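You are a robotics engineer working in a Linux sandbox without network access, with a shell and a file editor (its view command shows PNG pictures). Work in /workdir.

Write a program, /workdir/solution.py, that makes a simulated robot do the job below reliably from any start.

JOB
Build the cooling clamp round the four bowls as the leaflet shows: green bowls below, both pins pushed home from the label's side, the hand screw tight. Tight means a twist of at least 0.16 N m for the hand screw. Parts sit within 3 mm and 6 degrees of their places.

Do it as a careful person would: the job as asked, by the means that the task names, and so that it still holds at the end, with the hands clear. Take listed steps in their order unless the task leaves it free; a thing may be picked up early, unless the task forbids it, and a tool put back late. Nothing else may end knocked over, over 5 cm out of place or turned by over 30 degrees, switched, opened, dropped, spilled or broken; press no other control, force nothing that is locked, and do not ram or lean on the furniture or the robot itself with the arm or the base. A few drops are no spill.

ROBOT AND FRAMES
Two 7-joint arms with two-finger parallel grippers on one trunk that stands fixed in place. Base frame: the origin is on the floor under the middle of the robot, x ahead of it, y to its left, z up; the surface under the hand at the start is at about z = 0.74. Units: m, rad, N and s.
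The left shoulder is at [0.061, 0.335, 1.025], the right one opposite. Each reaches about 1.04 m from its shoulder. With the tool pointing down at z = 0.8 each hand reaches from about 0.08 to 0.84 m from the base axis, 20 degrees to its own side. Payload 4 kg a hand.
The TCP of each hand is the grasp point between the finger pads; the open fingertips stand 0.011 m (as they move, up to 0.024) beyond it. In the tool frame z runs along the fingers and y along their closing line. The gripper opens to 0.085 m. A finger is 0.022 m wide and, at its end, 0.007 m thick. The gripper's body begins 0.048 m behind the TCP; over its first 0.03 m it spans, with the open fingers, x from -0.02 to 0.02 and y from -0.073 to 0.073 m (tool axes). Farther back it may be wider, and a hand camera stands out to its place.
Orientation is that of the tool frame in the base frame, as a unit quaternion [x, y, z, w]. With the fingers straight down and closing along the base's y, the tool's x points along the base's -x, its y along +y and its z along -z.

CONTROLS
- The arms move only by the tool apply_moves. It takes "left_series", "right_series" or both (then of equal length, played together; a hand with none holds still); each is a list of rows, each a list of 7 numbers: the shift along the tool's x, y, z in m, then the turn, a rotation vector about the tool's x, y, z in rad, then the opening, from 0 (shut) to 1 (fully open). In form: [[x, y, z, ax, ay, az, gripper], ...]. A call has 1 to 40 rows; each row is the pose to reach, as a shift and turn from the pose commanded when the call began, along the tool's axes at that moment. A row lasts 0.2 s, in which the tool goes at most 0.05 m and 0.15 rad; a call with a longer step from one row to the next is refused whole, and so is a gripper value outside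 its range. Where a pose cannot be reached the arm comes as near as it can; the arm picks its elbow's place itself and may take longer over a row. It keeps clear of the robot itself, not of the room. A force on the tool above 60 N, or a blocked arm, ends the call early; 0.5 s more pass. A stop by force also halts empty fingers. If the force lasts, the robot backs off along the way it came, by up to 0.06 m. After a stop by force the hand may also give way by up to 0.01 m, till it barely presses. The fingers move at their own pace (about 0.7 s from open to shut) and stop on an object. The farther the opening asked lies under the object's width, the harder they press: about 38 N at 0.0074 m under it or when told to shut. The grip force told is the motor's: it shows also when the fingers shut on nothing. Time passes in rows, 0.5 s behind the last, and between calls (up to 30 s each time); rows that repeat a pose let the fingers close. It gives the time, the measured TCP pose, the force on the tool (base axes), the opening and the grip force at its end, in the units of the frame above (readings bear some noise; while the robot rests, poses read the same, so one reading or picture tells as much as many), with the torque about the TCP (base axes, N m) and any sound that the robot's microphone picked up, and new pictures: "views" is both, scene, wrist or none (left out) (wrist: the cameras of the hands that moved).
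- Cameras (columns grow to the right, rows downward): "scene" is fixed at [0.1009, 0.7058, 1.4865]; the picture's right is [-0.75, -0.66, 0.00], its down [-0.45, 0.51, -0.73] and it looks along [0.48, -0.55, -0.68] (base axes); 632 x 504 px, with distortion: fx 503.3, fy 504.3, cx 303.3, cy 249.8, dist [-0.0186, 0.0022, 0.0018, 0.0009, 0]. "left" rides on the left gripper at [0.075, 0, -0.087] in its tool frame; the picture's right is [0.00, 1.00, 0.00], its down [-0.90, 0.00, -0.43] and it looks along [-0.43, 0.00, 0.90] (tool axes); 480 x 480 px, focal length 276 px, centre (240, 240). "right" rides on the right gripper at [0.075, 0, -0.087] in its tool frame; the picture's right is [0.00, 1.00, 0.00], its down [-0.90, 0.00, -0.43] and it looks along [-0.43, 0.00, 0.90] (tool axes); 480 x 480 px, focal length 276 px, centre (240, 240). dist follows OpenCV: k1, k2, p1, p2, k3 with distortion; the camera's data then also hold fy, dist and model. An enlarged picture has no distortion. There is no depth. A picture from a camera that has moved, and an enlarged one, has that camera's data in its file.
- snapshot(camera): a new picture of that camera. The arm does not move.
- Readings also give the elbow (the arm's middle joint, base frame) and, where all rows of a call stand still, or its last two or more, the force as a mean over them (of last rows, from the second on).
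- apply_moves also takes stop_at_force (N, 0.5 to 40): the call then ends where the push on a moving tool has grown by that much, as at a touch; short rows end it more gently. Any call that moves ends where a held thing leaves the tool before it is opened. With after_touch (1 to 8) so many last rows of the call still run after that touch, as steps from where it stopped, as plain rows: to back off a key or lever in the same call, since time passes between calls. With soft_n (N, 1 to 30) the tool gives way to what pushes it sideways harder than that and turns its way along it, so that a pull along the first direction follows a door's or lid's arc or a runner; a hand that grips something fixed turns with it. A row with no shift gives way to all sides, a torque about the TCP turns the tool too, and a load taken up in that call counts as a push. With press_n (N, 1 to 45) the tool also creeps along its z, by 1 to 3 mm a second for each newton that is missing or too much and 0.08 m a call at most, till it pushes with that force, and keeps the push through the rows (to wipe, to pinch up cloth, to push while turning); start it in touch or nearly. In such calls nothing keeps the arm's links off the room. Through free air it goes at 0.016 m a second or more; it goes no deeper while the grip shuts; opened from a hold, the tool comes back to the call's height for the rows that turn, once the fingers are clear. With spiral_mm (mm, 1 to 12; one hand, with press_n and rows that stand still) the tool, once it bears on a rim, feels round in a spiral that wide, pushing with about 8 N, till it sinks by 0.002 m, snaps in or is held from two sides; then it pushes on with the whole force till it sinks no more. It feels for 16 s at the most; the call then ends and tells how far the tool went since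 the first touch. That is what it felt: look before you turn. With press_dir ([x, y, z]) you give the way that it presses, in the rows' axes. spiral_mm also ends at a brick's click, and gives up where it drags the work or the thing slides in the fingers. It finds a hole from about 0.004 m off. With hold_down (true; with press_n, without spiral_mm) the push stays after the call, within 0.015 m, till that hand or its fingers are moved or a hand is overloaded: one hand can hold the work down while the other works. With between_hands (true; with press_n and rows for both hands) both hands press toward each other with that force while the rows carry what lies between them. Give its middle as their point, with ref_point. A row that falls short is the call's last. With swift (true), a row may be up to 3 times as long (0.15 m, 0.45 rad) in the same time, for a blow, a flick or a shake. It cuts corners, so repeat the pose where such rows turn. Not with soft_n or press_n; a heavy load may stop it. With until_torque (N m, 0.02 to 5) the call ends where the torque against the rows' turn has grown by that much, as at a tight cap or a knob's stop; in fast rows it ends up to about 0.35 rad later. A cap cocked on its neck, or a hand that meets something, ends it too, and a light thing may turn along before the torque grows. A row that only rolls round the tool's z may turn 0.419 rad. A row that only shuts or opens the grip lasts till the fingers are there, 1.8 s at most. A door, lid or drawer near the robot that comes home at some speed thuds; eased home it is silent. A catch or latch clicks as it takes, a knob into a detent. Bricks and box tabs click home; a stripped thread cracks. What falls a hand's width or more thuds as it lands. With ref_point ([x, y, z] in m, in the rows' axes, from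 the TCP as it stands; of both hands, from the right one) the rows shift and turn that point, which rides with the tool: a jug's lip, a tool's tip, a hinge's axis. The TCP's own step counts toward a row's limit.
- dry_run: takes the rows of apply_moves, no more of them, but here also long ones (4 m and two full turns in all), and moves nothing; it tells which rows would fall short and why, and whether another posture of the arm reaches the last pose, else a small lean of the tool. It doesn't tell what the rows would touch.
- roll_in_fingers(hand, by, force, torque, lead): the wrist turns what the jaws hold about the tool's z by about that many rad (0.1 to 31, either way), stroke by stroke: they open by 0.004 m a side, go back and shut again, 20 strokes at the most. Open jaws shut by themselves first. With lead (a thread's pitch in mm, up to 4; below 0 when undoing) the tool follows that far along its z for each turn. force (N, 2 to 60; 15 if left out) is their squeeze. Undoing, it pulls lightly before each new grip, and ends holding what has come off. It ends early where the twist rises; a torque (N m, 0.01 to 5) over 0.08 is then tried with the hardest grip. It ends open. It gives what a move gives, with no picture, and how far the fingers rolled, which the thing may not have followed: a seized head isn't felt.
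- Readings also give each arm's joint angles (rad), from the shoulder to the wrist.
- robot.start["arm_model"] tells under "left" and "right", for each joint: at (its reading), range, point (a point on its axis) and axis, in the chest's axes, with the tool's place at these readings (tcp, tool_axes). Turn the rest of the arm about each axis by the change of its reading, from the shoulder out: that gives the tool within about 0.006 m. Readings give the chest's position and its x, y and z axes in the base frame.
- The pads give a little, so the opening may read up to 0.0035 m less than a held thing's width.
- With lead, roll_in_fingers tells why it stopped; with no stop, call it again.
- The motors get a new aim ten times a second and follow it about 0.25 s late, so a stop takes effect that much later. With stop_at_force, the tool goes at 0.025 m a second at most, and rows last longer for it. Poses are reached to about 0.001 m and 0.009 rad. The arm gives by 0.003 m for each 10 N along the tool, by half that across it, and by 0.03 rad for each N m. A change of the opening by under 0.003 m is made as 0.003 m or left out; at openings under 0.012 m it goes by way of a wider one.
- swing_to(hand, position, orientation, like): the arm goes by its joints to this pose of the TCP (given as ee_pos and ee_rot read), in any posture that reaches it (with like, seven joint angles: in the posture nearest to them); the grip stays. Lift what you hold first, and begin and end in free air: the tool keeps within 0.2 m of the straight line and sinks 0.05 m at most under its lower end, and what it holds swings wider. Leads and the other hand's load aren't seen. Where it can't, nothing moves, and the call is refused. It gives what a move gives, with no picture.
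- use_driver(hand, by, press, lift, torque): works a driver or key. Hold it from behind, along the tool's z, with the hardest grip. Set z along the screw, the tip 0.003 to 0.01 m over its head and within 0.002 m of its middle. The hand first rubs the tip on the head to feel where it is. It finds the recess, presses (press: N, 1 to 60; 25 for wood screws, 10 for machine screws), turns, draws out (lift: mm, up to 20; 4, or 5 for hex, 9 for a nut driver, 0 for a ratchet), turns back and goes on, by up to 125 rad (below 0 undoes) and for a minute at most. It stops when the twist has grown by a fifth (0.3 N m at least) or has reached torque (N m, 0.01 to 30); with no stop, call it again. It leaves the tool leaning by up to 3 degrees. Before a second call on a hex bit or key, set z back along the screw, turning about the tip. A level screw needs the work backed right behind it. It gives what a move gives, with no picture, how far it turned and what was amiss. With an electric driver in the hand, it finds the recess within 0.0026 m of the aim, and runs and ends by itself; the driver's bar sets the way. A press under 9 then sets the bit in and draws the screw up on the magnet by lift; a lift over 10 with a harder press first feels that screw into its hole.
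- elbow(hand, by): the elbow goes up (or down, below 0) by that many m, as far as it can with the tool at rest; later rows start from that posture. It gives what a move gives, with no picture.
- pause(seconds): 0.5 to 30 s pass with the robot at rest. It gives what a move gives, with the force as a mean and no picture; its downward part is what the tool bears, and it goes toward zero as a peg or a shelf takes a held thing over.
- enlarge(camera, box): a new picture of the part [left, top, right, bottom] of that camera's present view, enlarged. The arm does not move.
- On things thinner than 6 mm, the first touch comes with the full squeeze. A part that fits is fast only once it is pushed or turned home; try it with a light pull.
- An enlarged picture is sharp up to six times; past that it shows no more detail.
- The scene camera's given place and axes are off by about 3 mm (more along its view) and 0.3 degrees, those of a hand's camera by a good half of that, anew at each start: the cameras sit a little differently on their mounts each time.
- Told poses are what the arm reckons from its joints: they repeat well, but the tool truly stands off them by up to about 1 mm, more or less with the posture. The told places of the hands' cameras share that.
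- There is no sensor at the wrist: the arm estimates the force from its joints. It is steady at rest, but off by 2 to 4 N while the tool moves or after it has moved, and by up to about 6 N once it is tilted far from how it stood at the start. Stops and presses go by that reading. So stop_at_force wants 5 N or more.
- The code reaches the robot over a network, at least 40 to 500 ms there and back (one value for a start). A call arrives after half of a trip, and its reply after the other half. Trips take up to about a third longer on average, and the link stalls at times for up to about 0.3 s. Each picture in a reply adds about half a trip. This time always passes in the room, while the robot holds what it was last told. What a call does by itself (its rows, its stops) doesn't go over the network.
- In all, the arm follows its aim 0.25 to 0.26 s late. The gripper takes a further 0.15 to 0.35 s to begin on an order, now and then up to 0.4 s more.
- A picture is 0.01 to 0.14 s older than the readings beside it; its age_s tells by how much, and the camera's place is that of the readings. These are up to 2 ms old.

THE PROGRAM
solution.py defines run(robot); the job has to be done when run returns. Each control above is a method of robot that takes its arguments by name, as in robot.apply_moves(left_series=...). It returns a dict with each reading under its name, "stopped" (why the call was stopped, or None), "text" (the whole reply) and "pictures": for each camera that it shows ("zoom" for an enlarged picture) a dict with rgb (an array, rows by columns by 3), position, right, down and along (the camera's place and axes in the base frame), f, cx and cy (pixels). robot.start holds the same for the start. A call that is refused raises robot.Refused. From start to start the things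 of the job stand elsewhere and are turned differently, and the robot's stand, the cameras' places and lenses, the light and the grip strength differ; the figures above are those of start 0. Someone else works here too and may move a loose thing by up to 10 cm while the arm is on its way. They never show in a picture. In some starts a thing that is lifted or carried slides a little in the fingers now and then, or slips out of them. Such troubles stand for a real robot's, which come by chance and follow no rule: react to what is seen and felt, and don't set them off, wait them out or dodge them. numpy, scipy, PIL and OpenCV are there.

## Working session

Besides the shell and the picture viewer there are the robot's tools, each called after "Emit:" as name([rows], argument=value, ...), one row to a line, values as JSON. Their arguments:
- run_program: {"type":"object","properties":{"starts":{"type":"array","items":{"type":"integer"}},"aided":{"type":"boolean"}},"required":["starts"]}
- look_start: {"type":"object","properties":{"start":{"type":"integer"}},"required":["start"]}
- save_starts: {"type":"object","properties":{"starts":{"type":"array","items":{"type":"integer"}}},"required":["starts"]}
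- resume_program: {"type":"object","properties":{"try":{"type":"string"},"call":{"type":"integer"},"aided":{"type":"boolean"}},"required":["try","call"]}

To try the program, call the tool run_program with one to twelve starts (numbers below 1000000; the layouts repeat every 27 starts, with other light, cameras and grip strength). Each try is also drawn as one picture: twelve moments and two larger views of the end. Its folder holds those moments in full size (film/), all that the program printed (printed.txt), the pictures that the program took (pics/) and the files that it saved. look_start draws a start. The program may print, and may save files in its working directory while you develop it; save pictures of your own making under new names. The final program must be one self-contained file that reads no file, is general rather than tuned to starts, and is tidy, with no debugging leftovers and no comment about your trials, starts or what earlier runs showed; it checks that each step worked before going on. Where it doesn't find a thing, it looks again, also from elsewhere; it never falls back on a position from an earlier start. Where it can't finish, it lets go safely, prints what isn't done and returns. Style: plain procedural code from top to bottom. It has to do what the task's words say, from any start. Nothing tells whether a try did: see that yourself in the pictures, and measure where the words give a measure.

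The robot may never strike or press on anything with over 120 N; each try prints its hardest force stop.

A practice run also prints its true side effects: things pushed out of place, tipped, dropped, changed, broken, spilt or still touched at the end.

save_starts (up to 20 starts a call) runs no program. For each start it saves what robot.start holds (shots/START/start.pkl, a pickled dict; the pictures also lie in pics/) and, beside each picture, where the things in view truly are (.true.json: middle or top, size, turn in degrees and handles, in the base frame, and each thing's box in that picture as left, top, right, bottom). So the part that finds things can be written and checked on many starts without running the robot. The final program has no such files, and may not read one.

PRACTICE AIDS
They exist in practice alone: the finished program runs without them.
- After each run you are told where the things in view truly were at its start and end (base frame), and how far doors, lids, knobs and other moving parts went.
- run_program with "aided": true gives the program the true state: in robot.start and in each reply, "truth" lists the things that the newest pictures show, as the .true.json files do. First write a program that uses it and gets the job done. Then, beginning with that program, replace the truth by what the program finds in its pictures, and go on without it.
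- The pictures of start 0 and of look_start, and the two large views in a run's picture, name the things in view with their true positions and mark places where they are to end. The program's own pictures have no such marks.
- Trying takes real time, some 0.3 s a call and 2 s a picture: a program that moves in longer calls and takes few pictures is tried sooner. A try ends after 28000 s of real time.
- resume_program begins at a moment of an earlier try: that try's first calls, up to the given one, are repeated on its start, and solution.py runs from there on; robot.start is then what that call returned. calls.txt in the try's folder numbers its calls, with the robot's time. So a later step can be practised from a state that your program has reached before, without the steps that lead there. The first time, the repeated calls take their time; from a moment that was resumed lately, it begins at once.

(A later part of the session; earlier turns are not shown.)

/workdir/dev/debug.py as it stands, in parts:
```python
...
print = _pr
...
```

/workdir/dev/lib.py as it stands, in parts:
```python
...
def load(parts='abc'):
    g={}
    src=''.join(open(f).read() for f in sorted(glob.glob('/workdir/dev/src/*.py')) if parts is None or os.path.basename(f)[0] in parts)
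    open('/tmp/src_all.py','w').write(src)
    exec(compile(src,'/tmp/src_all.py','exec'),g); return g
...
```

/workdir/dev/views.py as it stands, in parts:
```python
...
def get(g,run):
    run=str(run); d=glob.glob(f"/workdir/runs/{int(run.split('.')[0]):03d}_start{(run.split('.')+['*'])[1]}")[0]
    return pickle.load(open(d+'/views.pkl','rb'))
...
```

View /workdir/runs/028_start108/film.png

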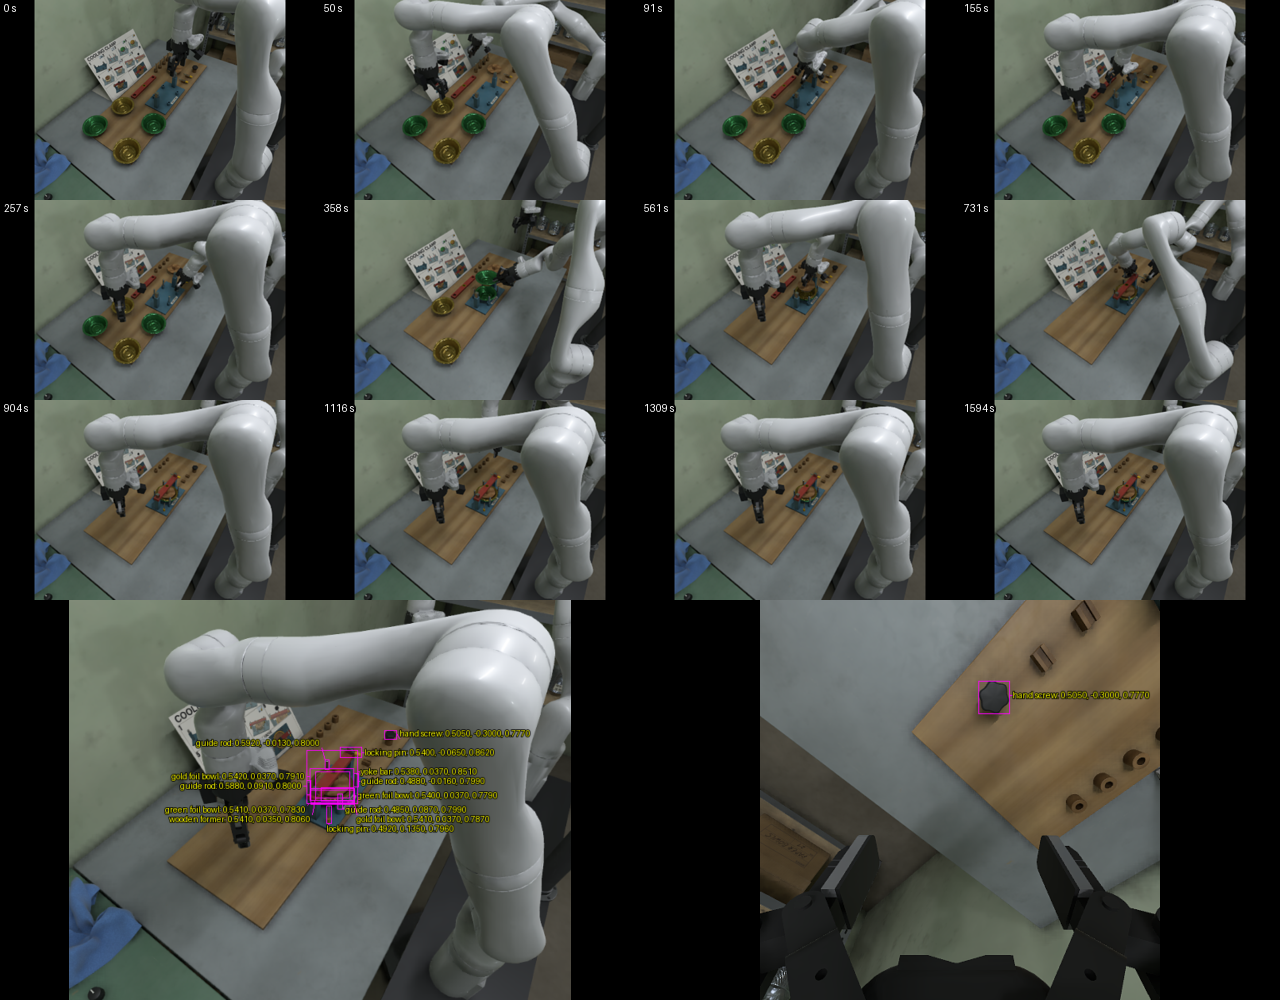

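```bash
cd /workdir; awk '/===== pin 2/,/Trying again: the pin does/' runs/028_start108/log.txt | grep "fit_load" | cut -c1-200 | head -30; cat dev/views.py | head -40
```

```text
422  825.7    fit pin fit_load<measure_load<hover<put_pin v [131, 132] sup 0.76 moved [0.2 0.3 -1.8] 0.7deg tilt 89.5 err [-2.5 0.9 -1.9] truth [482 133 867] y-89 t0
422  825.7    fit pin fit_load<measure_load<hover<put_pin v [131, 132] sup 0.84 moved [3.0 0.2 -1.5] 1.3deg tilt 88.8 err [0.3 0.9 -1.8] truth [482 133 867] y-89 t0
422  825.7    fit pin fit_load<measure_load<hover<put_pin v [131, 132] sup 0.85 moved [4.1 0.2 -2.3] 0.6deg tilt 90.7 err [1.5 0.9 -2.0] truth [482 133 867] y-89 t0
422  825.7    fit pin fit_load<measure_load<hover<put_pin v [131, 132] sup 0.20 moved [-1.8 -0.2 -1.4] 0.9deg tilt 115.0 err [-4.5 0.3 21.9] truth [482 133 867] y-89 t0
422  825.7    fit pin fit_load<measure_load<hover<put_pin v [131, 132] sup 0.22 moved [-0.5 -0.2 -2.1] 2.8deg tilt 103.3 err [-2.3 0.5 16.0] truth [482 133 867] y-89 t0
422  825.7    fit pin fit_load<measure_load<hover<put_pin v [131, 132] sup 0.34 moved [-1.7 0.1 -2.3] 3.9deg tilt 94.3 err [-3.6 0.7 11.0] truth [482 133 867] y-89 t0
422  825.7    fit pin fit_load<measure_load<hover<put_pin v [131, 132] sup 0.49 moved [-1.1 0.2 -2.6] 1.3deg tilt 88.8 err [-3.8 0.8 7.1] truth [482 133 867] y-89 t0
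422  825.7    fit pin fit_load<measure_load<hover<put_pin v [131, 132] sup 0.52 moved [0.6 0.2 -0.5] 0.8deg tilt 82.9 err [-3.3 0.8 5.6] truth [482 133 867] y-89 t0
422  825.7    fit pin fit_load<measure_load<hover<put_pin v [131, 132] sup 0.69 moved [0.3 0.3 -4.3] 3.5deg tilt 77.6 err [-5.1 0.9 -1.5] truth [482 133 867] y-89 t0
422  825.7    fit pin fit_load<measure_load<hover<put_pin v [131, 132] sup 0.64 moved [-1.7 0.1 0.0] 7.2deg tilt 73.3 err [-9.0 0.8 0.1] truth [482 133 867] y-89 t0
422  825.7    fit pin fit_load<measure_load<hover<put_pin v [131, 132] sup 0.26 moved [-2.2 -0.2 -1.1] 1.4deg tilt 112.7 err [-4.7 0.4 16.7] truth [482 133 867] y-89 t0
422  825.7    fit pin fit_load<measure_load<hover<put_pin v [131, 132] sup 0.50 moved [-2.4 0.3 -4.0] 2.0deg tilt 104.2 err [-4.3 0.8 9.3] truth [482 133 867] y-89 t0
422  825.7    fit pin fit_load<measure_load<hover<put_pin v [131, 132] sup 0.57 moved [-1.6 0.4 -3.4] 3.9deg tilt 94.3 err [-3.5 0.9 4.9] truth [482 133 867] y-89 t0
422  825.7    fit pin fit_load<measure_load<hover<put_pin v [131, 132] sup 0.65 moved [-2.5 0.1 -0.1] 0.4deg tilt 89.8 err [-5.2 0.8 4.9] truth [482 133 867] y-89 t0
422  825.7    fit pin fit_load<measure_load<hover<put_pin v [131, 132] sup 0.74 moved [0.5 0.3 -2.0] 0.2deg tilt 82.0 err [-3.4 0.9 -1.1] truth [482 133 867] y-89 t0
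422  825.7    fit pin fit_load<measure_load<hover<put_pin v [131, 132] sup 0.73 moved [1.8 0.3 -0.5] 5.8deg tilt 79.9 err [-3.5 0.9 -2.0] truth [482 133 867] y-89 t0
422  825.7    fit pin fit_load<measure_load<hover<put_pin v [131, 132] sup 0.61 moved [1.7 0.5 1.2] 7.2deg tilt 73.4 err [-5.6 1.0 -3.6] truth [482 133 867] y-89 t0
422  825.7    fit pin fit_load<measure_load<hover<put_pin v [131, 132] sup 0.49 moved [0.0 0.3 -4.2] 0.8deg tilt 113.5 err [-2.5 0.8 8.8] truth [482 133 867] y-89 t0
422  825.7    fit pin fit_load<measure_load<hover<put_pin v [131, 132] sup 0.69 moved [2.5 0.2 -5.1] 5.0deg tilt 101.2 err [0.8 0.8 2.4] truth [482 133 867] y-89 t0
422  825.7    fit pin fit_load<measure_load<hover<put_pin v [131, 132] sup 0.59 moved [2.7 0.2 -2.9] 0.2deg tilt 98.4 err [0.6 0.9 1.6] truth [482 133 867] y-89 t0
422  825.7    fit pin fit_load<measure_load<hover<put_pin v [131, 132] sup 0.83 moved [2.9 0.3 -1.5] 1.4deg tilt 88.7 err [0.3 0.9 -1.8] truth [482 133 867] y-89 t0
422  825.7    fit pin fit_load<measure_load<hover<put_pin v [131, 132] sup 0.72 moved [1.6 0.3 2.2] 1.7deg tilt 83.8 err [-2.3 0.9 -1.4] truth [482 133 867] y-89 t0
422  825.7    fit pin fit_load<measure_load<hover<put_pin v [131, 132] sup 0.65 moved [1.7 0.4 3.2] 1.4deg tilt 75.5 err [-3.9 1.0 -4.5] truth [482 133 867] y-89 t0
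422  825.7    fit pin fit_load<measure_load<hover<put_pin v [131, 132] sup 0.47 moved [3.2 -0.2 2.7] 2.5deg tilt 68.6 err [-4.6 0.3 -8.5] truth [482 133 867] y-89 t0
422  825.7    fit pin fit_load<measure_load<hover<put_pin v [131, 132] sup 0.58 moved [1.7 0.3 -1.1] 4.7deg tilt 109.4 err [-0.5 0.9 5.8] truth [482 133 867] y-89 t0
422  825.7    fit pin fit_load<measure_load<hover<put_pin v [131, 132] sup 0.62 moved [2.1 0.3 0.5] 1.7deg tilt 104.4 err [0.2 0.9 3.9] truth [482 133 867] y-89 t0
422  825.7    fit pin fit_load<measure_load<hover<put_pin v [131, 132] sup 0.71 moved [-1.0 0.1 0.6] 7.7deg tilt 90.5 err [-2.9 0.8 -2.1] truth [482 133 867] y-89 t0
422  825.7    fit pin fit_load<measure_load<hover<put_pin v [131, 132] sup 0.75 moved [0.2 0.3 3.0] 0.4deg tilt 89.8 err [-2.5 0.8 -2.0] truth [482 133 867] y-89 t0
422  825.7    fit pin fit_load<measure_load<hover<put_pin v [131, 132] sup 0.75 moved [1.2 0.3 5.1] 7.3deg tilt 89.5 err [-2.5 0.9 -2.0] truth [482 133 867] y-89 t0
422  825.7    fit pin fit_load<measure_load<hover<put_pin v [131, 132] sup 0.37 moved [0.7 0.3 3.2] 4.3deg tilt 78.4 err [-4.7 1.0 -8.7] truth [482 133 867] y-89 t0
"""python3 dev/views.py run ids... [k=0.8] [cols=4] : draws saved views with their last fits"""
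import sys; sys.path.insert(0,'/workdir/dev')
from lib import *
import cv2
def get(g,run):
    run=str(run); d=glob.glob(f"/workdir/runs/{int(run.split('.')[0]):03d}_start{(run.split('.')+['*'])[1]}")[0]
    return pickle.load(open(d+'/views.pkl','rb'))
def restore(g,r):
    st=g['state']; st.clear(); st.update(pickle.loads(pickle.dumps(r['state'])))
    for t in st['things']: t['outline']=g[t['outline']]
    h=r['hand']; st['reading']={h+'_ee_pos':r['tool'][:3,3],h+'_ee_rot':g['Rotation'].from_matrix(r['tool'][:3,:3]).as_quat(),h+'_finger_gap':r['gap']}
    p=dict(r['picture']); p['rgb']=cv2.imdecode(p['rgb'],1)
    v=g['hand_view'](h,p); v['truth']=r['truth']; return v
if __name__=='__main__':
    g=load(None); o=dict(a.split('=') for a in sys.argv[1:] if '=' in a); A=[a for a in sys.argv[1:] if '=' not in a]
    ims=[];lab=[];C={}
    for a in A[1:] if ':' not in A[0] else A:
        run,i=(a.split(':') if ':' in a else (A[0],a))
        if run not in C: C[run]=get(g,run)
        r=C[run][int(i)]; v=restore(g,r)
        fits=r['fits'] if o.get('all') else list({(f[0],tuple(np.round(f[3][:3,3]/.03))):f for f in r['fits']}.values())
        if o.get('raw'): fits=[]
        if o.get('cover'): v['colour']=v['colour']+(v['cover']>0)[...,None]*np.float32([.3,0,.5])
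        ims.append(draw(g,v,[(g[f[1]],f[3],('cyan' if f[0] in('yoke',) else 'red') if f[4]>.6 else 'magenta') for f in fits if f[1] in g],k=float(o.get('k',.8))));lab.append(f"{run}:{i} {r['who'][:48]}")
    montage(ims,min(len(ims),int(o.get('cols',4))),labels=lab)
```

```bash
cd /workdir; awk '/===== pin 2/,/Trying again: the pin does/' runs/028_start108/log.txt | grep "fit_load" | tail -6 | cut -c1-200; python3 dev/views.py 28.108 131 132 133 134 135 136 cols=3
```

```text
422  825.7    fit pin fit_load<measure_load<hover<put_pin v [131, 132] sup 0.12 moved [-0.6 -0.2 0.2] 0.5deg tilt 81.8 err [-4.5 0.2 -29.0] truth [482 133 867] y-89 t0
422  825.7    fit pin fit_load<measure_load<hover<put_pin v [131, 132] sup 0.07 moved [1.6 0.1 1.3] 2.2deg tilt 76.3 err [-4.0 0.7 -31.1] truth [482 133 867] y-89 t0
422  825.7    fit pin fit_load<measure_load<hover<put_pin v [131, 132] sup 0.10 moved [0.0 0.3 0.2] 0.8deg tilt 66.2 err [-8.0 1.0 -36.5] truth [482 133 867] y-89 t0
422  825.7    fit pin fit_load<measure_load<hover<put_pin v [132] sup 0.95 moved [-0.0 -0.0 0.1] 0.0deg tilt 88.8 err [0.3 0.8 -1.7] truth [482 133 867] y-89 t0
430  845.4    fit pin fit_load<start_pin<put_pin<build_in v [133] sup 0.90 moved [-0.1 -0.2 -0.1] 0.1deg tilt 90.3 err [0.4 0.6 -2.1] truth [490 133 865] y-90 t1
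437  853.8    fit pin fit_load<start_pin<put_pin<build_in v [136] sup 1.00 moved [-1.2 0.1 -0.2] 0.3deg tilt 89.0 err [1.6 0.7 -4.1] truth [504 134 862] y-90 t5
```

View /tmp/a.png

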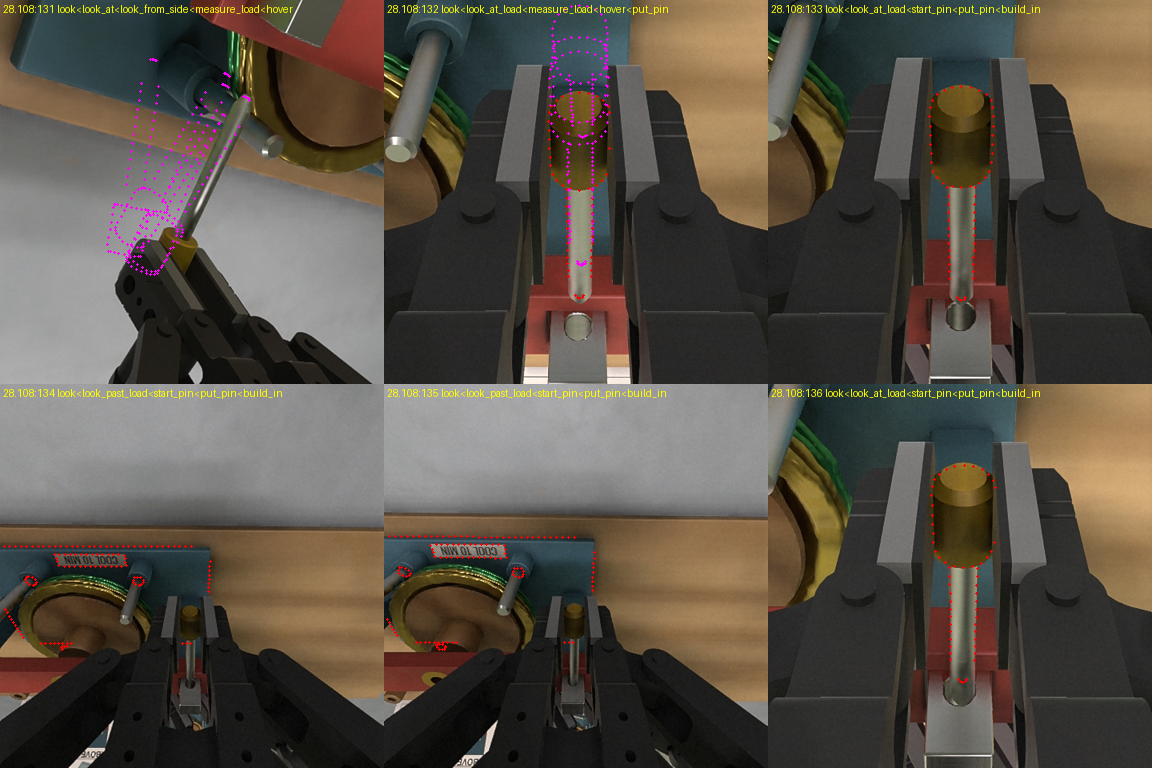

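```bash
cd /workdir; awk '/===== yoke/,/Not done/' runs/028_start114/log.txt | grep -v "fit_load\|measure<take_stock" | cut -c1-260 | head -50
```

```text
327  514.9 ===== yoke
328  518.2 R glide<travel<go_to_lookout 11 [564.4 58.9 1052.0] yaw -90 F [-1.4 0.1 -0.9] gap 85.1/0 J[0.6 0.9 -0.3 0.4 0.3 1.8 0.9] 
330  518.2    fit yoke measure<search<build_in<run v [100] sup 1.00 moved [-0.4 1.1 -0.2] 0.5deg tilt 1.4 err [-1.1 0.0 0.2] truth [710 80 759] y-90 t0
331  523.5 R glide<travel<park 19 [519.7 -311.2 1031.2] yaw -45 F [-1.4 0.8 -1.9] gap 85.1/0 J[-0.3 0.4 -0.6 1.4 0.2 1.4 2.1] 
333  528.6 L glide<travel<fetch 19 [661.3 153.5 861.9] yaw 89 F [-0.1 -0.3 -0.6] gap 54.1/0 J[0.2 0.9 0.3 1.2 -0.7 1.1 1.9] 
335  530.7 L glide<travel<fetch 6 [707.6 141.6 834.2] yaw 90 F [-0.3 0.4 -0.8] gap 54.1/0 J[0.2 1.0 0.3 1.0 -0.7 1.2 1.8] 
336  530.7    fit yoke measure<fetch<build_in<run v [102] sup 0.00 moved [0.0 -0.0 -0.0] 0.0deg tilt 1.4 err [-43.1 -89.0 0.2] truth [752 169 759] y-90 t0
336  530.7 PRINT Trying again: the yoke is no longer where it was.
337  535.7 L glide<travel<park 21 [519.1 460.2 1031.6] yaw 45 F [-0.5 -0.8 -3.8] gap 54.1/0 J[-0.1 0.4 0.4 1.4 -0.1 1.4 2.8] 
338  540.1 R glide<travel<go_to_lookout 19 [564.2 59.3 1051.2] yaw -90 F [-1.4 0.6 -1.3] gap 85.1/0 J[0.6 0.9 -0.3 0.4 0.3 1.8 0.8] 
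341  547.5 R glide<travel<park 19 [519.5 -299.8 1032.2] yaw -45 F [-0.2 1.0 -0.8] gap 85.1/0 J[-0.3 0.4 -0.6 1.4 0.2 1.3 2.1] 
343  552.4 L glide<travel<go_to_see 19 [727.2 159.7 922.9] yaw 15 F [0.5 0.7 -2.6] gap 84.8/0 J[0.4 0.8 0.2 1.0 -0.0 1.1 2.6] 
344  552.4    fit yoke measure<survey<search<build_in v [105] sup 1.00 moved [-0.6 -0.2 3.2] 1.3deg tilt 0.6 err [-0.5 -0.2 -0.1] truth [752 169 759] y-90 t0
344  552.4    fit yoke measure<survey<search<build_in v [105] sup 1.00 moved [-0.0 -0.0 0.0] 0.0deg tilt 0.6 err [-0.5 -0.2 -0.1] truth [752 169 759] y-90 t0
346  558.8 L glide<travel<go_to_see 25 [714.4 210.6 919.8] yaw 135 F [-0.4 0.2 -1.8] gap 84.8/0 J[0.3 0.9 0.5 1.0 -0.6 1.2 0.9] 
347  559.8 L glide<travel<go_to_see 2 [713.2 209.5 919.3] yaw 135 F [0.5 -0.2 -0.1] gap 84.8/0 J[0.3 0.9 0.5 1.0 -0.6 1.2 1.0] 
348  559.8    fit yoke measure<survey<search<build_in v [105, 106] sup 0.86 moved [-0.2 -0.4 0.4] 0.2deg tilt 0.5 err [-0.7 -0.6 0.3] truth [752 169 759] y-90 t0
348  559.8    fit yoke measure<survey<search<build_in v [105, 106] sup 0.85 moved [0.0 -0.0 0.0] 0.0deg tilt 0.4 err [-0.6 -0.6 0.3] truth [752 169 759] y-90 t0
348  559.8 PRINT Trying again: no hand gets at the yoke.
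349  563.4 L glide<travel<go_to_lookout 13 [685.9 220.3 1051.7] yaw 90 F [-1.0 -0.1 -1.5] gap 84.8/0 J[0.3 0.9 0.4 0.4 -0.3 1.8 1.5] 
353  568.8 L glide<travel<go_to_see 13 [713.5 208.5 920.6] yaw 135 F [-0.5 0.6 -1.0] gap 84.8/0 J[0.3 0.9 0.5 1.0 -0.6 1.2 0.9] 
354  568.8    fit yoke measure<survey<search<build_in v [109] sup 0.84 moved [0.2 0.3 0.1] 0.6deg tilt 0.6 err [-0.4 -1.0 0.4] truth [752 169 759] y-90 t0
354  568.8    fit yoke measure<survey<search<build_in v [109] sup 0.93 moved [0.1 0.0 0.0] 0.9deg tilt 0.4 err [-0.5 -1.0 0.5] truth [752 169 759] y-90 t0
356  575.2 L glide<travel<go_to_see 25 [727.1 159.0 926.8] yaw 15 F [0.4 0.0 -2.3] gap 84.8/0 J[0.4 0.8 0.2 1.0 -0.0 1.1 2.6] 
357  576.2 L glide<travel<go_to_see 2 [726.9 159.2 928.1] yaw 15 F [1.2 -0.9 -2.5] gap 84.8/0 J[0.4 0.8 0.2 1.0 -0.0 1.1 2.6] 
358  576.2    fit yoke measure<survey<search<build_in v [109, 110] sup 0.85 moved [-0.2 0.3 -0.1] 0.6deg tilt 0.3 err [-0.6 -0.7 0.3] truth [752 169 759] y-90 t0
358  576.2    fit yoke measure<survey<search<build_in v [109, 110] sup 0.85 moved [-0.0 0.0 -0.0] 0.0deg tilt 0.3 err [-0.6 -0.7 0.3] truth [752 169 759] y-90 t0
358  576.2 PRINT Trying again: no hand gets at the yoke.
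359  581.1 L glide<travel<go_to_lookout 19 [687.6 213.1 1051.3] yaw 90 F [0.6 0.9 -3.9] gap 84.8/0 J[0.2 0.9 0.4 0.4 -0.3 1.8 1.5] 
363  586.5 L glide<travel<go_to_see 13 [714.8 208.0 920.6] yaw 135 F [0.0 -0.9 -0.6] gap 84.8/0 J[0.3 0.9 0.5 1.0 -0.5 1.2 0.9] 
364  586.5    fit yoke measure<survey<search<build_in v [113] sup 0.84 moved [-0.4 0.3 -0.2] 0.9deg tilt 0.3 err [-0.8 -1.1 0.5] truth [752 169 759] y-90 t0
364  586.5    fit yoke measure<survey<search<build_in v [113] sup 0.87 moved [0.1 0.0 0.0] 0.8deg tilt 0.6 err [-0.8 -1.1 0.6] truth [752 169 759] y-90 t0
366  592.9 L glide<travel<go_to_see 25 [726.0 158.8 927.3] yaw 15 F [1.3 -0.3 -2.5] gap 84.8/0 J[0.4 0.8 0.2 1.0 0.0 1.1 2.6] 
367  593.8 L glide<travel<go_to_see 2 [726.0 159.1 927.4] yaw 15 F [1.3 -0.2 -2.5] gap 84.8/0 J[0.4 0.8 0.2 1.0 0.0 1.1 2.6] 
368  593.8    fit yoke measure<survey<search<build_in v [113, 114] sup 0.88 moved [-0.1 0.3 0.1] 0.9deg tilt 0.4 err [-0.8 -0.7 0.7] truth [752 169 759] y-90 t0
368  593.8    fit yoke measure<survey<search<build_in v [113, 114] sup 0.88 moved [-0.0 0.0 -0.0] 0.0deg tilt 0.4 err [-0.8 -0.7 0.7] truth [752 169 759] y-90 t0
368  593.8 PRINT Trying again: no hand gets at the yoke.
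369  598.6 L glide<travel<go_to_lookout 19 [689.8 228.6 1052.5] yaw 90 F [-0.4 0.5 -3.1] gap 84.8/0 J[0.2 0.9 0.3 0.4 -0.3 1.8 1.5] 
373  605.2 L glide<travel<go_to_see 19 [725.8 158.7 927.1] yaw 15 F [2.2 -0.2 -2.6] gap 84.8/0 J[0.4 0.8 0.2 1.0 0.0 1.1 2.6] 
374  605.2    fit yoke measure<survey<search<build_in v [117] sup 1.00 moved [0.2 0.7 -0.6] 0.3deg tilt 0.8 err [-0.4 -0.2 -0.2] truth [752 169 759] y-90 t0
374  605.2    fit yoke measure<survey<search<build_in v [117] sup 1.00 moved [0.0 0.0 0.0] 0.0deg tilt 0.8 err [-0.5 -0.2 -0.2] truth [752 169 759] y-90 t0
376  611.6 L glide<travel<go_to_see 25 [714.2 209.4 919.9] yaw 135 F [0.1 -0.8 -2.4] gap 84.8/0 J[0.3 0.9 0.5 1.0 -0.5 1.2 0.9] 
377  612.5 L glide<travel<go_to_see 2 [714.2 209.4 919.7] yaw 135 F [0.2 -0.8 -2.4] gap 84.8/0 J[0.3 0.9 0.5 1.0 -0.5 1.2 0.9] 
378  612.5    fit yoke measure<survey<search<build_in v [117, 118] sup 0.86 moved [-0.1 -0.3 0.3] 0.3deg tilt 0.5 err [-0.6 -0.5 0.1] truth [752 169 759] y-90 t0
378  612.5    fit yoke measure<survey<search<build_in v [117, 118] sup 0.86 moved [0.0 -0.0 0.0] 0.0deg tilt 0.5 err [-0.6 -0.5 0.1] truth [752 169 759] y-90 t0
378  612.5 PRINT Trying again: no hand gets at the yoke.
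379  616.1 L glide<travel<go_to_lookout 13 [668.2 215.1 1051.9] yaw 90 F [0.8 0.3 -2.2] gap 84.8/0 J[0.3 0.8 0.4 0.6 -0.3 1.7 1.5] 
383  623.9 L glide<travel<go_to_see 24 [725.6 173.1 927.4] yaw -15 F [0.3 -0.7 1.1] gap 84.8/0 J[0.1 0.8 -0.2 1.1 0.2 1.0 3.1] 
384  623.9    fit yoke measure<survey<search<build_in v [121] sup 1.00 moved [0.4 1.3 -1.1] 0.5deg tilt 0.6 err [-0.4 -0.1 -0.2] truth [752 169 759] y-90 t0
384  623.9    fit yoke measure<survey<search<build_in v [121] sup 1.00 moved [0.0 0.0 -0.0] 0.0deg tilt 0.6 err [-0.4 -0.1 -0.2] truth [752 169 759] y-90 t0
```

View /workdir/runs/028_start114/film.png

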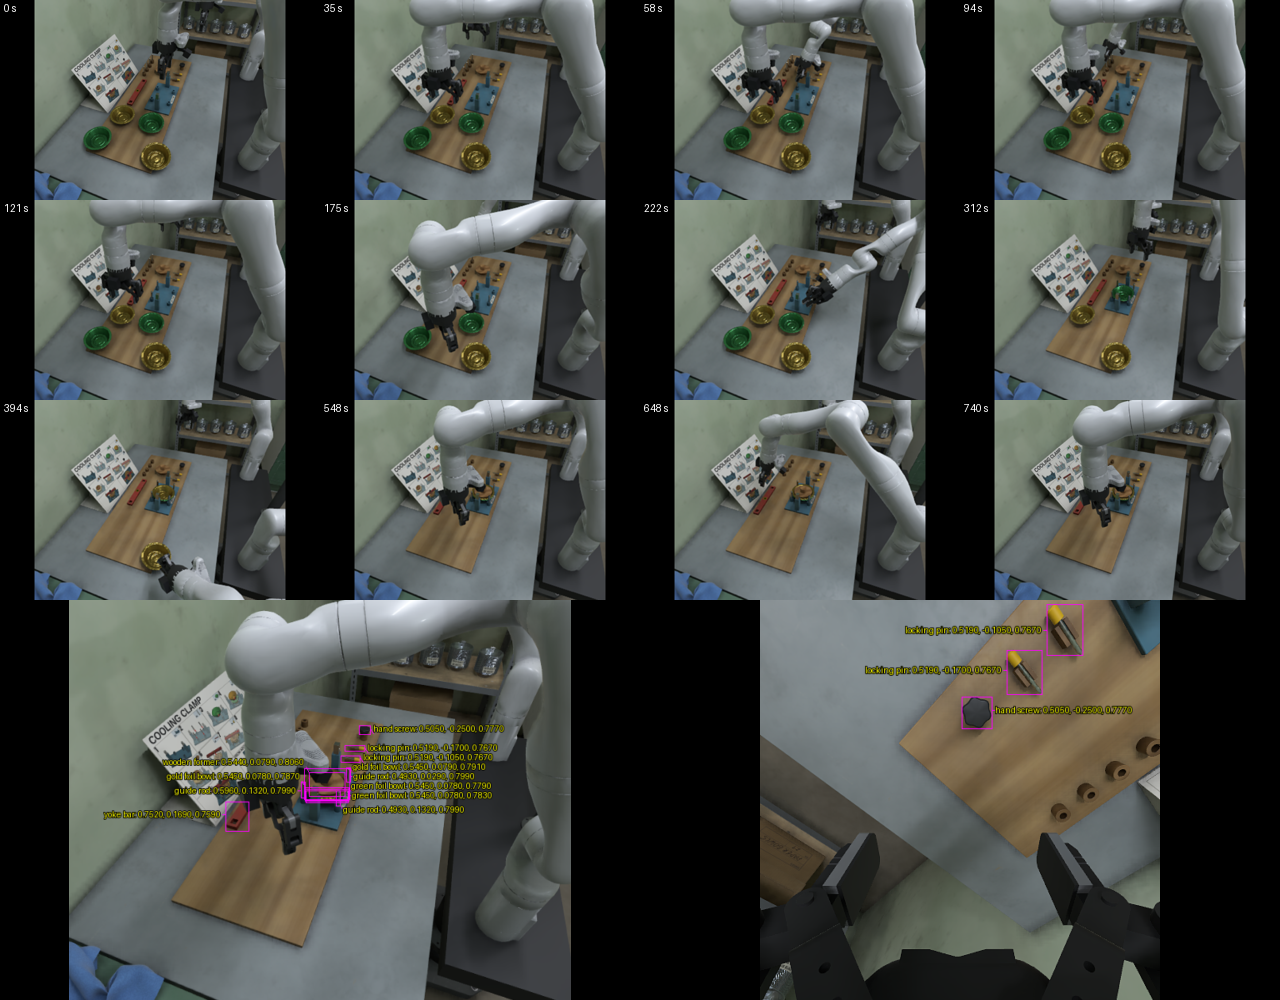

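```bash
cd /workdir; python3 - <<'E'
import json,glob
seen=set()
for f in sorted(glob.glob('shots/*/pics/*.true.json')+glob.glob('shots/*/*.true.json')):
    T=json.load(open(f)); T=T if isinstance(T,list) else T.get('things',T)
    for t in T:
        if 'leaflet' in t['name'] or 'board' in t['name']:
            k=(t['name'],tuple(t['centre']),tuple(t.get('size',())),t.get('yaw'),t.get('tilt'))
            if k not in seen: seen.add(k); print(f.split('/')[1],k)
E
python3 dev/views.py 28.114 102 105 106 121 raw=1 k=1 cols=4
```

```text
0 ('clamp parts board', (0.62, 0.03, 0.759), (0.9, 0.33, 0.038), -90.0, 0)
1 ('clamp parts board', (0.62, 0.08, 0.759), (0.9, 0.33, 0.038), -90.0, 0)
12 ('cooling clamp leaflet', (0.89, 0.08, 0.873), (0.42, 0.193, 0.265), -90.0, 0)
14 ('clamp parts board', (0.62, -0.02, 0.759), (0.9, 0.33, 0.038), -90.0, 0)
17 ('clamp parts board', (0.62, 0.13, 0.759), (0.9, 0.33, 0.038), -90.0, 0)
19 ('cooling clamp leaflet', (0.896, 0.07, 0.873), (0.42, 0.193, 0.265), -90.0, 0)
23 ('cooling clamp leaflet', (0.896, 0.174, 0.873), (0.42, 0.193, 0.265), -89.0, 0)
24 ('cooling clamp leaflet', (0.892, 0.018, 0.873), (0.42, 0.193, 0.265), -90.0, 0)
26 ('clamp parts board', (0.62, 0.18, 0.759), (0.9, 0.33, 0.038), -90.0, 0)
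26 ('cooling clamp leaflet', (0.89, 0.18, 0.873), (0.42, 0.193, 0.265), -90.0, 0)
34 ('cooling clamp leaflet', (0.891, 0.073, 0.873), (0.42, 0.193, 0.265), -90.0, 0)
36 ('cooling clamp leaflet', (0.894, 0.12, 0.873), (0.42, 0.193, 0.265), -91.0, 0)
6 ('cooling clamp leaflet', (0.895, 0.078, 0.873), (0.42, 0.193, 0.265), -91.0, 0)
```

View /tmp/a.png

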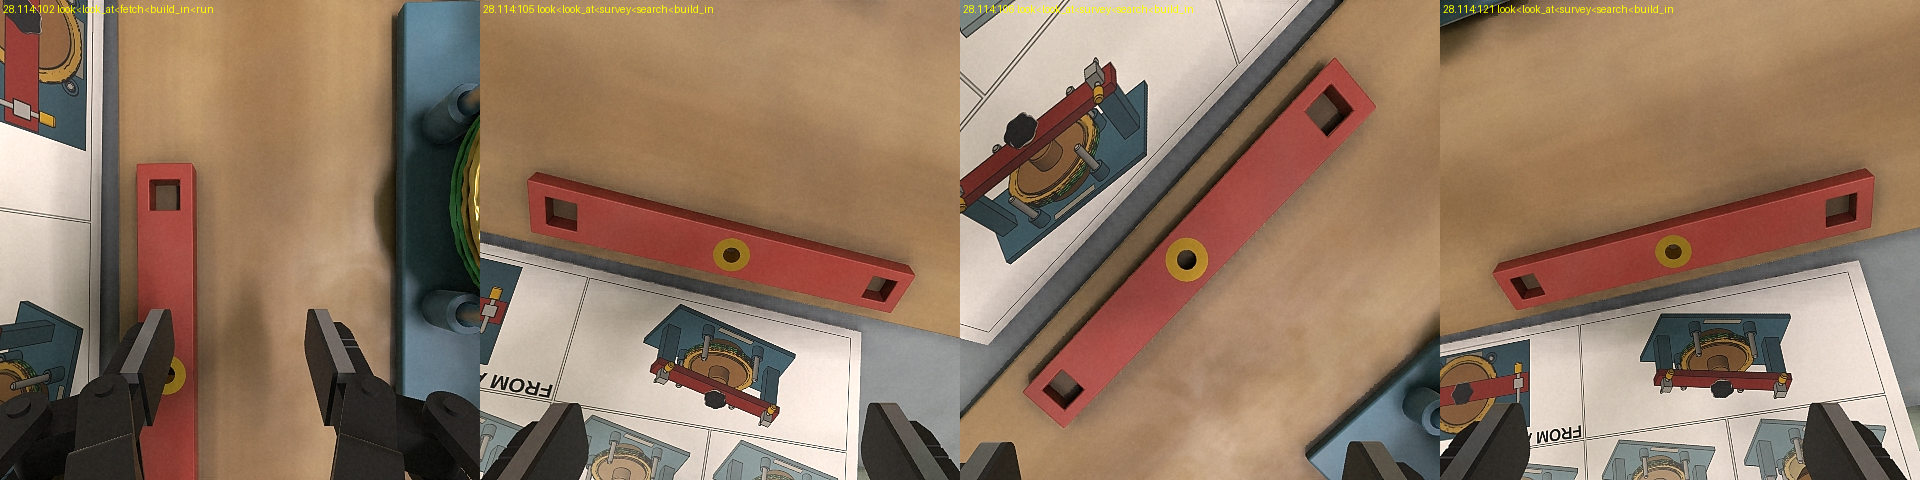

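```bash
cd /workdir; for s in 109 111 116; do echo "--- $s"; awk '/===== yoke/,/END/' runs/028_start$s/log.txt | grep "fit base\|=====\|PRINT\|squeeze\|(both)\|lower<back" | sed -E 's/fit_base<update_base<//; s/moved.*err/err/' | cut -c1-150; done | head -150
```

```text
--- 109
319  513.8 ===== yoke
337  544.3    fit base hover<put_yoke v [104] sup 0.94 err [0.4 0.0 0.5] truth [545 80 815] y-90 t0
349  564.4    fit base inspect<build_in v [107] sup 1.00 err [0.1 -0.1 -0.2] truth [545 80 815] y-90 t0
350  564.4 ===== result yoke True
350  564.4 ===== pin 1
367  593.7    fit base hover<put_pin v [113] sup 0.94 err [0.6 1.1 0.5] truth [545 80 815] y-90 t0
371  599.7    fit base fit_base<look_from_side<measure_load<hover v [114] sup 0.99 err [0.3 0.1 0.0] truth [545 80 815] y-90 t0
376  613.9 L glide<lower<back_up_yoke 13 [545.6 47.8 884.0] yaw 180 F [-1.5 1.6 6.7] gap 13.2/0  
382  620.2    fit base start_pin<put_pin v [118] sup 0.92 err [0.1 0.9 1.0] truth [545 80 815] y-90 t0
385  625.4 L squeeze<start_pin<put_pin 10 [571.3 -18.5 865.5] yaw 180 F [8.9 -1.7 -3.7] gap 13.2/0  
385  625.4 R (both) [479.9 -21.6 877.1] F [-14.5 -3.9 1.9] gap 12.7
386  626.8 L squeeze<start_pin<put_pin 4 [572.9 -19.0 865.2] yaw 180 F [-1.1 0.4 -0.4] gap 13.2/0  
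386  626.8 R (both) [479.9 -21.7 877.0] F [-3.0 -2.0 -2.8] gap 12.7
387  626.8    fit base start_pin<put_pin v [119] sup 0.90 err [0.1 0.9 0.9] truth [545 80 815] y-90 t0
389  630.2 L squeeze<drive_pin<put_pin 11 [571.4 -18.1 865.8] yaw 180 F [9.8 -1.8 -3.7] gap 13.2/0  
389  630.2 R (both) [498.8 -21.3 876.9] F [-14.6 -3.4 -0.3] gap 12.7
390  631.7 L squeeze<drive_pin<put_pin 4 [572.9 -19.1 865.1] yaw 180 F [-1.7 0.3 -0.7] gap 13.2/0  
390  631.7 R (both) [498.7 -21.4 876.6] F [1.9 -0.5 -5.2] gap 12.7
397  646.2 L squeeze<drive_pin<press_home 13 [572.4 -17.5 867.4] yaw 181 F [29.4 -7.6 -8.4] gap 12.7/0  
397  646.2 R (both) [496.0 -18.2 880.9] F [-35.1 -6.0 8.3] gap 0.0
398  648.7 L squeeze<drive_pin<press_home 9 [572.8 -19.7 864.7] yaw 180 F [0.7 1.1 -0.1] gap 13.2/0  
398  648.7 R (both) [494.6 -20.9 880.4] F [-1.5 -0.9 -0.6] gap 0.0
405  665.7    fit base inspect<build_in v [121] sup 0.95 err [1.1 0.5 1.3] truth [546 81 815] y-90 t0
406  665.7 ===== result pin 1 True
406  665.7 ===== pin 2
423  694.4    fit base hover<put_pin v [127] sup 0.97 err [0.4 1.0 -0.4] truth [546 81 815] y-90 t0
428  705.4    fit base fit_base<look_from_side<measure_load<hover v [128] sup 0.85 err [-0.1 -2.4 -0.4] truth [546 81 815] y-90 t0
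432  715.5 L glide<lower<back_up_yoke 13 [546.5 119.5 884.6] yaw 181 F [0.0 -1.2 1.9] gap 13.2/0  !! ["stopped in row 13 (left hand): the force on the
440  723.7    fit base start_pin<put_pin v [132] sup 0.95 err [1.0 0.7 -0.5] truth [546 81 815] y-90 t0
442  727.9 L squeeze<start_pin<put_pin 10 [571.6 185.6 864.4] yaw 180 F [12.4 -1.9 -3.7] gap 13.2/0  
442  727.9 R (both) [479.9 183.4 873.2] F [-14.0 -5.1 1.6] gap 12.7
443  729.3 L squeeze<start_pin<put_pin 4 [573.0 185.1 864.2] yaw 180 F [-0.9 0.5 0.5] gap 13.2/0  
443  729.3 R (both) [479.9 183.1 873.0] F [-5.0 -1.8 -0.8] gap 12.7
444  729.3    fit base start_pin<put_pin v [133] sup 0.88 err [0.2 0.6 -0.3] truth [546 81 815] y-90 t0
446  732.9 L squeeze<drive_pin<put_pin 12 [571.6 185.5 864.7] yaw 180 F [11.9 -1.5 -3.5] gap 13.2/0  
446  732.9 R (both) [500.3 183.7 873.7] F [-15.9 -7.1 2.9] gap 12.7
447  734.3 L squeeze<drive_pin<put_pin 4 [573.0 185.2 863.4] yaw 180 F [-1.2 0.9 1.0] gap 13.2/0  
447  734.3 R (both) [500.3 183.5 873.4] F [-3.3 -1.4 -0.4] gap 12.7
453  747.5 L squeeze<drive_pin<press_home 13 [573.1 188.8 864.6] yaw 180 F [27.9 -3.5 -5.2] gap 13.2/0  
453  747.5 R (both) [489.8 189.0 880.6] F [-33.1 -10.5 7.2] gap 0.0
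454  749.9 L squeeze<drive_pin<press_home 9 [573.8 185.1 862.8] yaw 180 F [0.4 1.8 1.4] gap 13.2/0  
454  749.9 R (both) [490.4 185.7 880.2] F [-7.0 1.1 0.7] gap 0.0
461  768.7    fit base inspect<build_in v [135] sup 0.92 err [1.5 0.4 -0.0] truth [547 84 815] y-90 t0
462  768.7 PRINT The pin is not quite in its place.
466  785.8 L glide<lower<back_up_yoke 14 [548.5 122.1 884.1] yaw 180 F [-1.1 2.6 5.6] gap 13.2/0  
476  802.4 L squeeze<drive_pin<press_home 12 [574.5 189.6 865.7] yaw 180 F [28.6 -5.2 -7.2] gap 13.2/0  
476  802.4 R (both) [493.8 192.6 881.9] F [-33.9 -9.9 9.2] gap 0.0
477  804.8 L squeeze<drive_pin<press_home 9 [576.0 186.9 863.5] yaw 180 F [-1.5 0.5 -0.5] gap 13.2/0  
477  804.8 R (both) [493.0 190.3 881.4] F [-6.2 0.0 0.3] gap 0.0
484  823.6    fit base inspect<build_in v [137] sup 0.97 err [0.6 0.4 0.3] truth [548 86 815] y-91 t0
485  823.6 PRINT The pin is not quite in its place.
489  840.7 L glide<lower<back_up_yoke 14 [548.9 124.7 883.6] yaw 180 F [-2.5 4.0 7.3] gap 13.2/0  
498  856.9 L squeeze<drive_pin<press_home 11 [575.5 192.3 866.2] yaw 180 F [27.6 -3.3 -4.1] gap 13.2/0  
498  856.9 R (both) [498.5 194.2 881.2] F [-31.0 -5.9 5.6] gap 0.0
499  859.3 L squeeze<drive_pin<press_home 9 [577.4 190.0 864.0] yaw 180 F [-0.9 1.2 -0.2] gap 13.2/0  
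499  859.3 R (both) [497.6 190.1 880.8] F [-1.9 1.3 -0.2] gap 0.0
506  878.2    fit base inspect<build_in v [139] sup 0.98 err [1.2 0.6 0.2] truth [548 88 815] y-91 t0
507  878.2 ===== result pin 2 True
507  878.2 ===== hand screw
523  905.5    fit base hover<put_screw v [145] sup 0.90 err [0.3 1.2 -0.2] truth [548 88 815] y-91 t0
532  913.8    fit base thread_on<put_screw v [148] sup 0.95 err [0.1 1.0 -0.2] truth [548 88 815] y-91 t0
544  933.2    fit base inspect<build_in v [150] sup 0.94 err [1.8 1.1 0.0] truth [548 88 815] y-91 t0
545  933.2 ===== result hand screw True
549  943.6    fit base turn_knob<tighten_screw v [152] sup 0.91 err [-0.0 -0.8 -0.3] truth [548 88 815] y-91 t0
561 1151.6    fit base inspect<tighten_screw v [153] sup 0.98 err [0.2 -0.6 0.1] truth [548 88 815] y-91 t0
563 1157.0 PRINT The clamp is built and the hand screw is tight.
--- 111
361  677.3 ===== yoke
379  713.2    fit base hover<put_yoke v [124] sup 1.00 err [0.4 0.9 0.9] truth [549 183 815] y-90 t0
390  732.2    fit base inspect<build_in v [127] sup 0.98 err [0.6 0.8 0.1] truth [549 183 815] y-90 t0
391  732.2 ===== result yoke True
391  732.2 ===== pin 1
409  767.4    fit base hover<put_pin v [133] sup 0.77 err [0.9 0.5 0.2] truth [549 183 815] y-90 t0
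414  778.7    fit base fit_base<look_from_side<measure_load<hover v [134] sup 0.98 err [-0.4 2.2 0.3] truth [549 183 815] y-90 t0
418  788.1 L glide<lower<back_up_yoke 14 [549.3 150.9 884.2] yaw 180 F [-1.5 1.7 6.5] gap 13.7/0  
426  797.5    fit base start_pin<put_pin v [138] sup 0.90 err [0.3 0.8 0.9] truth [549 183 815] y-90 t0
429  803.8 L squeeze<start_pin<put_pin 10 [574.6 83.6 865.5] yaw 180 F [9.8 -2.6 -4.4] gap 13.2/0  
429  803.8 R (both) [484.5 82.7 877.2] F [-9.0 -3.7 2.4] gap 12.8
430  805.5 L squeeze<start_pin<put_pin 4 [576.8 82.3 864.4] yaw 179 F [-1.1 -0.1 -1.6] gap 13.7/0  
430  805.5 R (both) [484.5 82.0 876.8] F [3.4 -0.1 -0.6] gap 12.8
431  805.5    fit base start_pin<put_pin v [139] sup 0.91 err [1.2 0.1 0.0] truth [549 183 815] y-90 t0
433  809.6 L squeeze<drive_pin<put_pin 11 [574.6 83.2 865.6] yaw 180 F [9.5 -2.6 -4.7] gap 13.2/0  
433  809.6 R (both) [501.4 82.5 876.8] F [-9.1 -4.3 3.4] gap 12.8
434  811.2 L squeeze<drive_pin<put_pin 4 [577.1 83.0 864.6] yaw 179 F [-0.5 -0.5 -1.6] gap 13.7/0  
434  811.2 R (both) [501.2 82.2 876.6] F [2.8 -0.3 -0.4] gap 12.8
440  825.7 L squeeze<drive_pin<press_home 14 [574.5 85.0 867.0] yaw 180 F [31.9 -9.1 -6.8] gap 12.8/0  
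440  825.7 R (both) [497.8 84.1 879.3] F [-27.3 -8.5 6.0] gap 0.0
441  828.4 L squeeze<drive_pin<press_home 9 [576.6 82.3 863.7] yaw 179 F [0.3 -0.6 0.2] gap 13.7/0  
441  828.4 R (both) [496.6 81.6 879.5] F [-4.2 -2.0 1.5] gap 0.0
448  847.1    fit base inspect<build_in v [141] sup 0.97 err [-0.0 -0.1 0.4] truth [549 184 815] y-90 t0
449  847.1 ===== result pin 1 True
449  847.1 ===== pin 2
465  878.4    fit base hover<put_pin v [147] sup 0.96 err [0.4 0.1 0.4] truth [549 184 815] y-90 t0
470  890.5    fit base fit_base<look_from_side<measure_load<hover v [148] sup 0.82 err [-1.6 -1.1 -0.6] truth [549 184 815] y-90 t0
474  902.3 L glide<lower<back_up_yoke 14 [550.2 221.7 884.9] yaw 179 F [-1.4 -2.0 2.5] gap 12.4/0  !! ["stopped in row 14 (left hand): the force on th
482  911.8    fit base start_pin<put_pin v [152] sup 0.93 err [0.1 0.3 -0.3] truth [549 184 815] y-90 t0
485  918.2 L squeeze<start_pin<put_pin 10 [575.7 287.5 865.2] yaw 179 F [12.3 -1.4 -2.6] gap 13.2/0  
485  918.2 R (both) [487.1 287.1 875.6] F [-7.5 -5.3 3.1] gap 12.8
486  919.8 L squeeze<start_pin<put_pin 4 [578.1 287.8 864.9] yaw 179 F [0.3 -0.4 -0.6] gap 12.8/0  
486  919.8 R (both) [487.1 285.9 875.2] F [1.8 -1.6 1.1] gap 12.8
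487  919.8    fit base start_pin<put_pin v [153] sup 0.86 err [1.0 0.5 -0.2] truth [548 184 815] y-90 t0
489  923.8 L squeeze<drive_pin<put_pin 10 [575.3 287.6 865.0] yaw 179 F [13.2 -1.0 -4.4] gap 12.8/0  
489  923.8 R (both) [502.0 286.5 875.0] F [-7.8 -6.2 2.3] gap 12.8
490  925.4 L squeeze<drive_pin<put_pin 4 [578.1 287.5 864.3] yaw 179 F [0.3 -0.8 -0.3] gap 12.8/0  
490  925.4 R (both) [501.8 285.2 874.9] F [2.4 -1.3 -0.7] gap 12.8
497  940.2 L squeeze<drive_pin<press_home 14 [573.7 288.7 865.9] yaw 179 F [31.5 -3.1 -7.3] gap 12.8/0  !! ['right hand out of reach, approached as fa
497  940.2 R (both) [496.3 289.4 880.2] F [-25.0 -7.2 5.4] gap 0.0
498  942.8 L squeeze<drive_pin<press_home 9 [581.2 286.7 863.5] yaw 179 F [-1.4 -0.7 -0.2] gap 12.8/0  
498  942.8 R (both) [492.1 285.6 878.8] F [0.0 -2.3 0.9] gap 0.0
506  963.4    fit base inspect<build_in v [155] sup 0.92 err [-0.2 0.7 0.4] truth [547 185 815] y-90 t0
507  963.4 ===== result pin 2 True
507  963.4 ===== hand screw
524  996.8    fit base hover<put_screw v [161] sup 0.89 err [0.7 0.6 0.2] truth [547 185 815] y-90 t0
533 1007.4    fit base thread_on<put_screw v [164] sup 0.89 err [0.7 0.7 0.3] truth [547 185 815] y-90 t0
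543 1031.8    fit base inspect<build_in v [166] sup 0.99 err [-0.1 0.5 0.6] truth [547 185 815] y-90 t0
544 1031.8 ===== result hand screw True
548 1043.6    fit base turn_knob<tighten_screw v [168] sup 0.93 err [1.2 0.4 0.7] truth [547 185 815] y-90 t0
560 1254.6    fit base inspect<tighten_screw v [169] sup 1.00 err [1.1 1.1 0.8] truth [547 185 815] y-90 t0
562 1260.8 PRINT The clamp is built and the hand screw is tight.
--- 116
297  480.5 ===== yoke
315  511.5    fit base hover<put_yoke v [103] sup 1.00 err [-1.0 0.9 -0.4] truth [545 180 815] y-90 t0
326  528.2    fit base inspect<build_in v [106] sup 0.98 err [-1.2 0.8 -0.2] truth [545 180 815] y-90 t0
327  528.2 ===== result yoke True
327  528.2 ===== pin 1
345  558.7    fit base hover<put_pin v [112] sup 0.94 err [0.6 -0.0 0.7] truth [545 180 815] y-90 t0
350  569.0    fit base fit_base<look_from_side<measure_load<hover v [113] sup 1.00 err [-0.2 0.9 1.3] truth [545 180 815] y-90 t0
354  578.5 L glide<lower<back_up_yoke 13 [545.1 146.8 884.3] yaw 180 F [-3.7 1.2 6.3] gap 12.4/0  
362  587.0    fit base start_pin<put_pin v [117] sup 0.88 err [0.1 -0.3 1.0] truth [545 180 815] y-90 t0
365  592.3 L squeeze<start_pin<put_pin 10 [572.0 79.8 865.3] yaw 180 F [12.2 -3.7 -3.2] gap 12.4/0  
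365  592.3 R (both) [483.5 77.7 876.2] F [-7.0 -1.2 2.2] gap 12.8
366  593.7 L squeeze<start_pin<put_pin 4 [573.2 79.3 865.1] yaw 180 F [-0.5 -0.1 -0.4] gap 12.8/0  
366  593.7 R (both) [483.4 77.5 876.0] F [2.9 1.4 -0.5] gap 12.8
367  593.7    fit base start_pin<put_pin v [118] sup 0.93 err [0.2 0.1 0.7] truth [545 180 815] y-90 t0
369  596.9 L squeeze<drive_pin<put_pin 10 [572.0 79.6 865.2] yaw 180 F [11.8 -3.3 -3.8] gap 12.4/0  
369  596.9 R (both) [499.4 77.8 876.3] F [-6.4 0.3 2.7] gap 12.8
370  598.4 L squeeze<drive_pin<put_pin 4 [572.8 79.2 865.0] yaw 180 F [-0.5 -0.9 -0.1] gap 12.4/0  
370  598.4 R (both) [498.8 77.7 876.1] F [6.5 3.3 -0.3] gap 12.8
376  611.7 L squeeze<drive_pin<press_home 13 [572.0 81.2 867.6] yaw 181 F [32.5 -6.1 -7.4] gap 12.4/0  
376  611.7 R (both) [494.6 80.7 879.9] F [-35.5 -6.7 7.5] gap 0.0
377  614.1 L squeeze<drive_pin<press_home 9 [572.9 78.5 864.2] yaw 180 F [0.8 -1.4 0.7] gap 12.8/0  
377  614.1 R (both) [493.4 78.4 880.4] F [-4.3 1.3 -0.4] gap 0.0
384  632.1    fit base inspect<build_in v [120] sup 0.95 err [-0.8 0.1 0.4] truth [545 180 815] y-90 t0
385  632.1 ===== result pin 1 True
385  632.1 ===== pin 2
402  660.6    fit base hover<put_pin v [126] sup 0.95 err [0.1 0.1 -0.7] truth [545 180 815] y-90 t0
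407  671.7    fit base fit_base<look_from_side<measure_load<hover v [127] sup 0.87 err [0.6 -2.2 -0.0] truth [545 180 815] y-90 t0
411  682.0 L glide<lower<back_up_yoke 14 [544.9 217.7 885.1] yaw 180 F [-0.7 -1.3 2.1] gap 12.8/0  !! ["stopped in row 14 (left hand): the force on th
418  689.5    fit base start_pin<put_pin v [131] sup 0.94 err [0.1 0.0 -1.1] truth [545 180 815] y-90 t0
```

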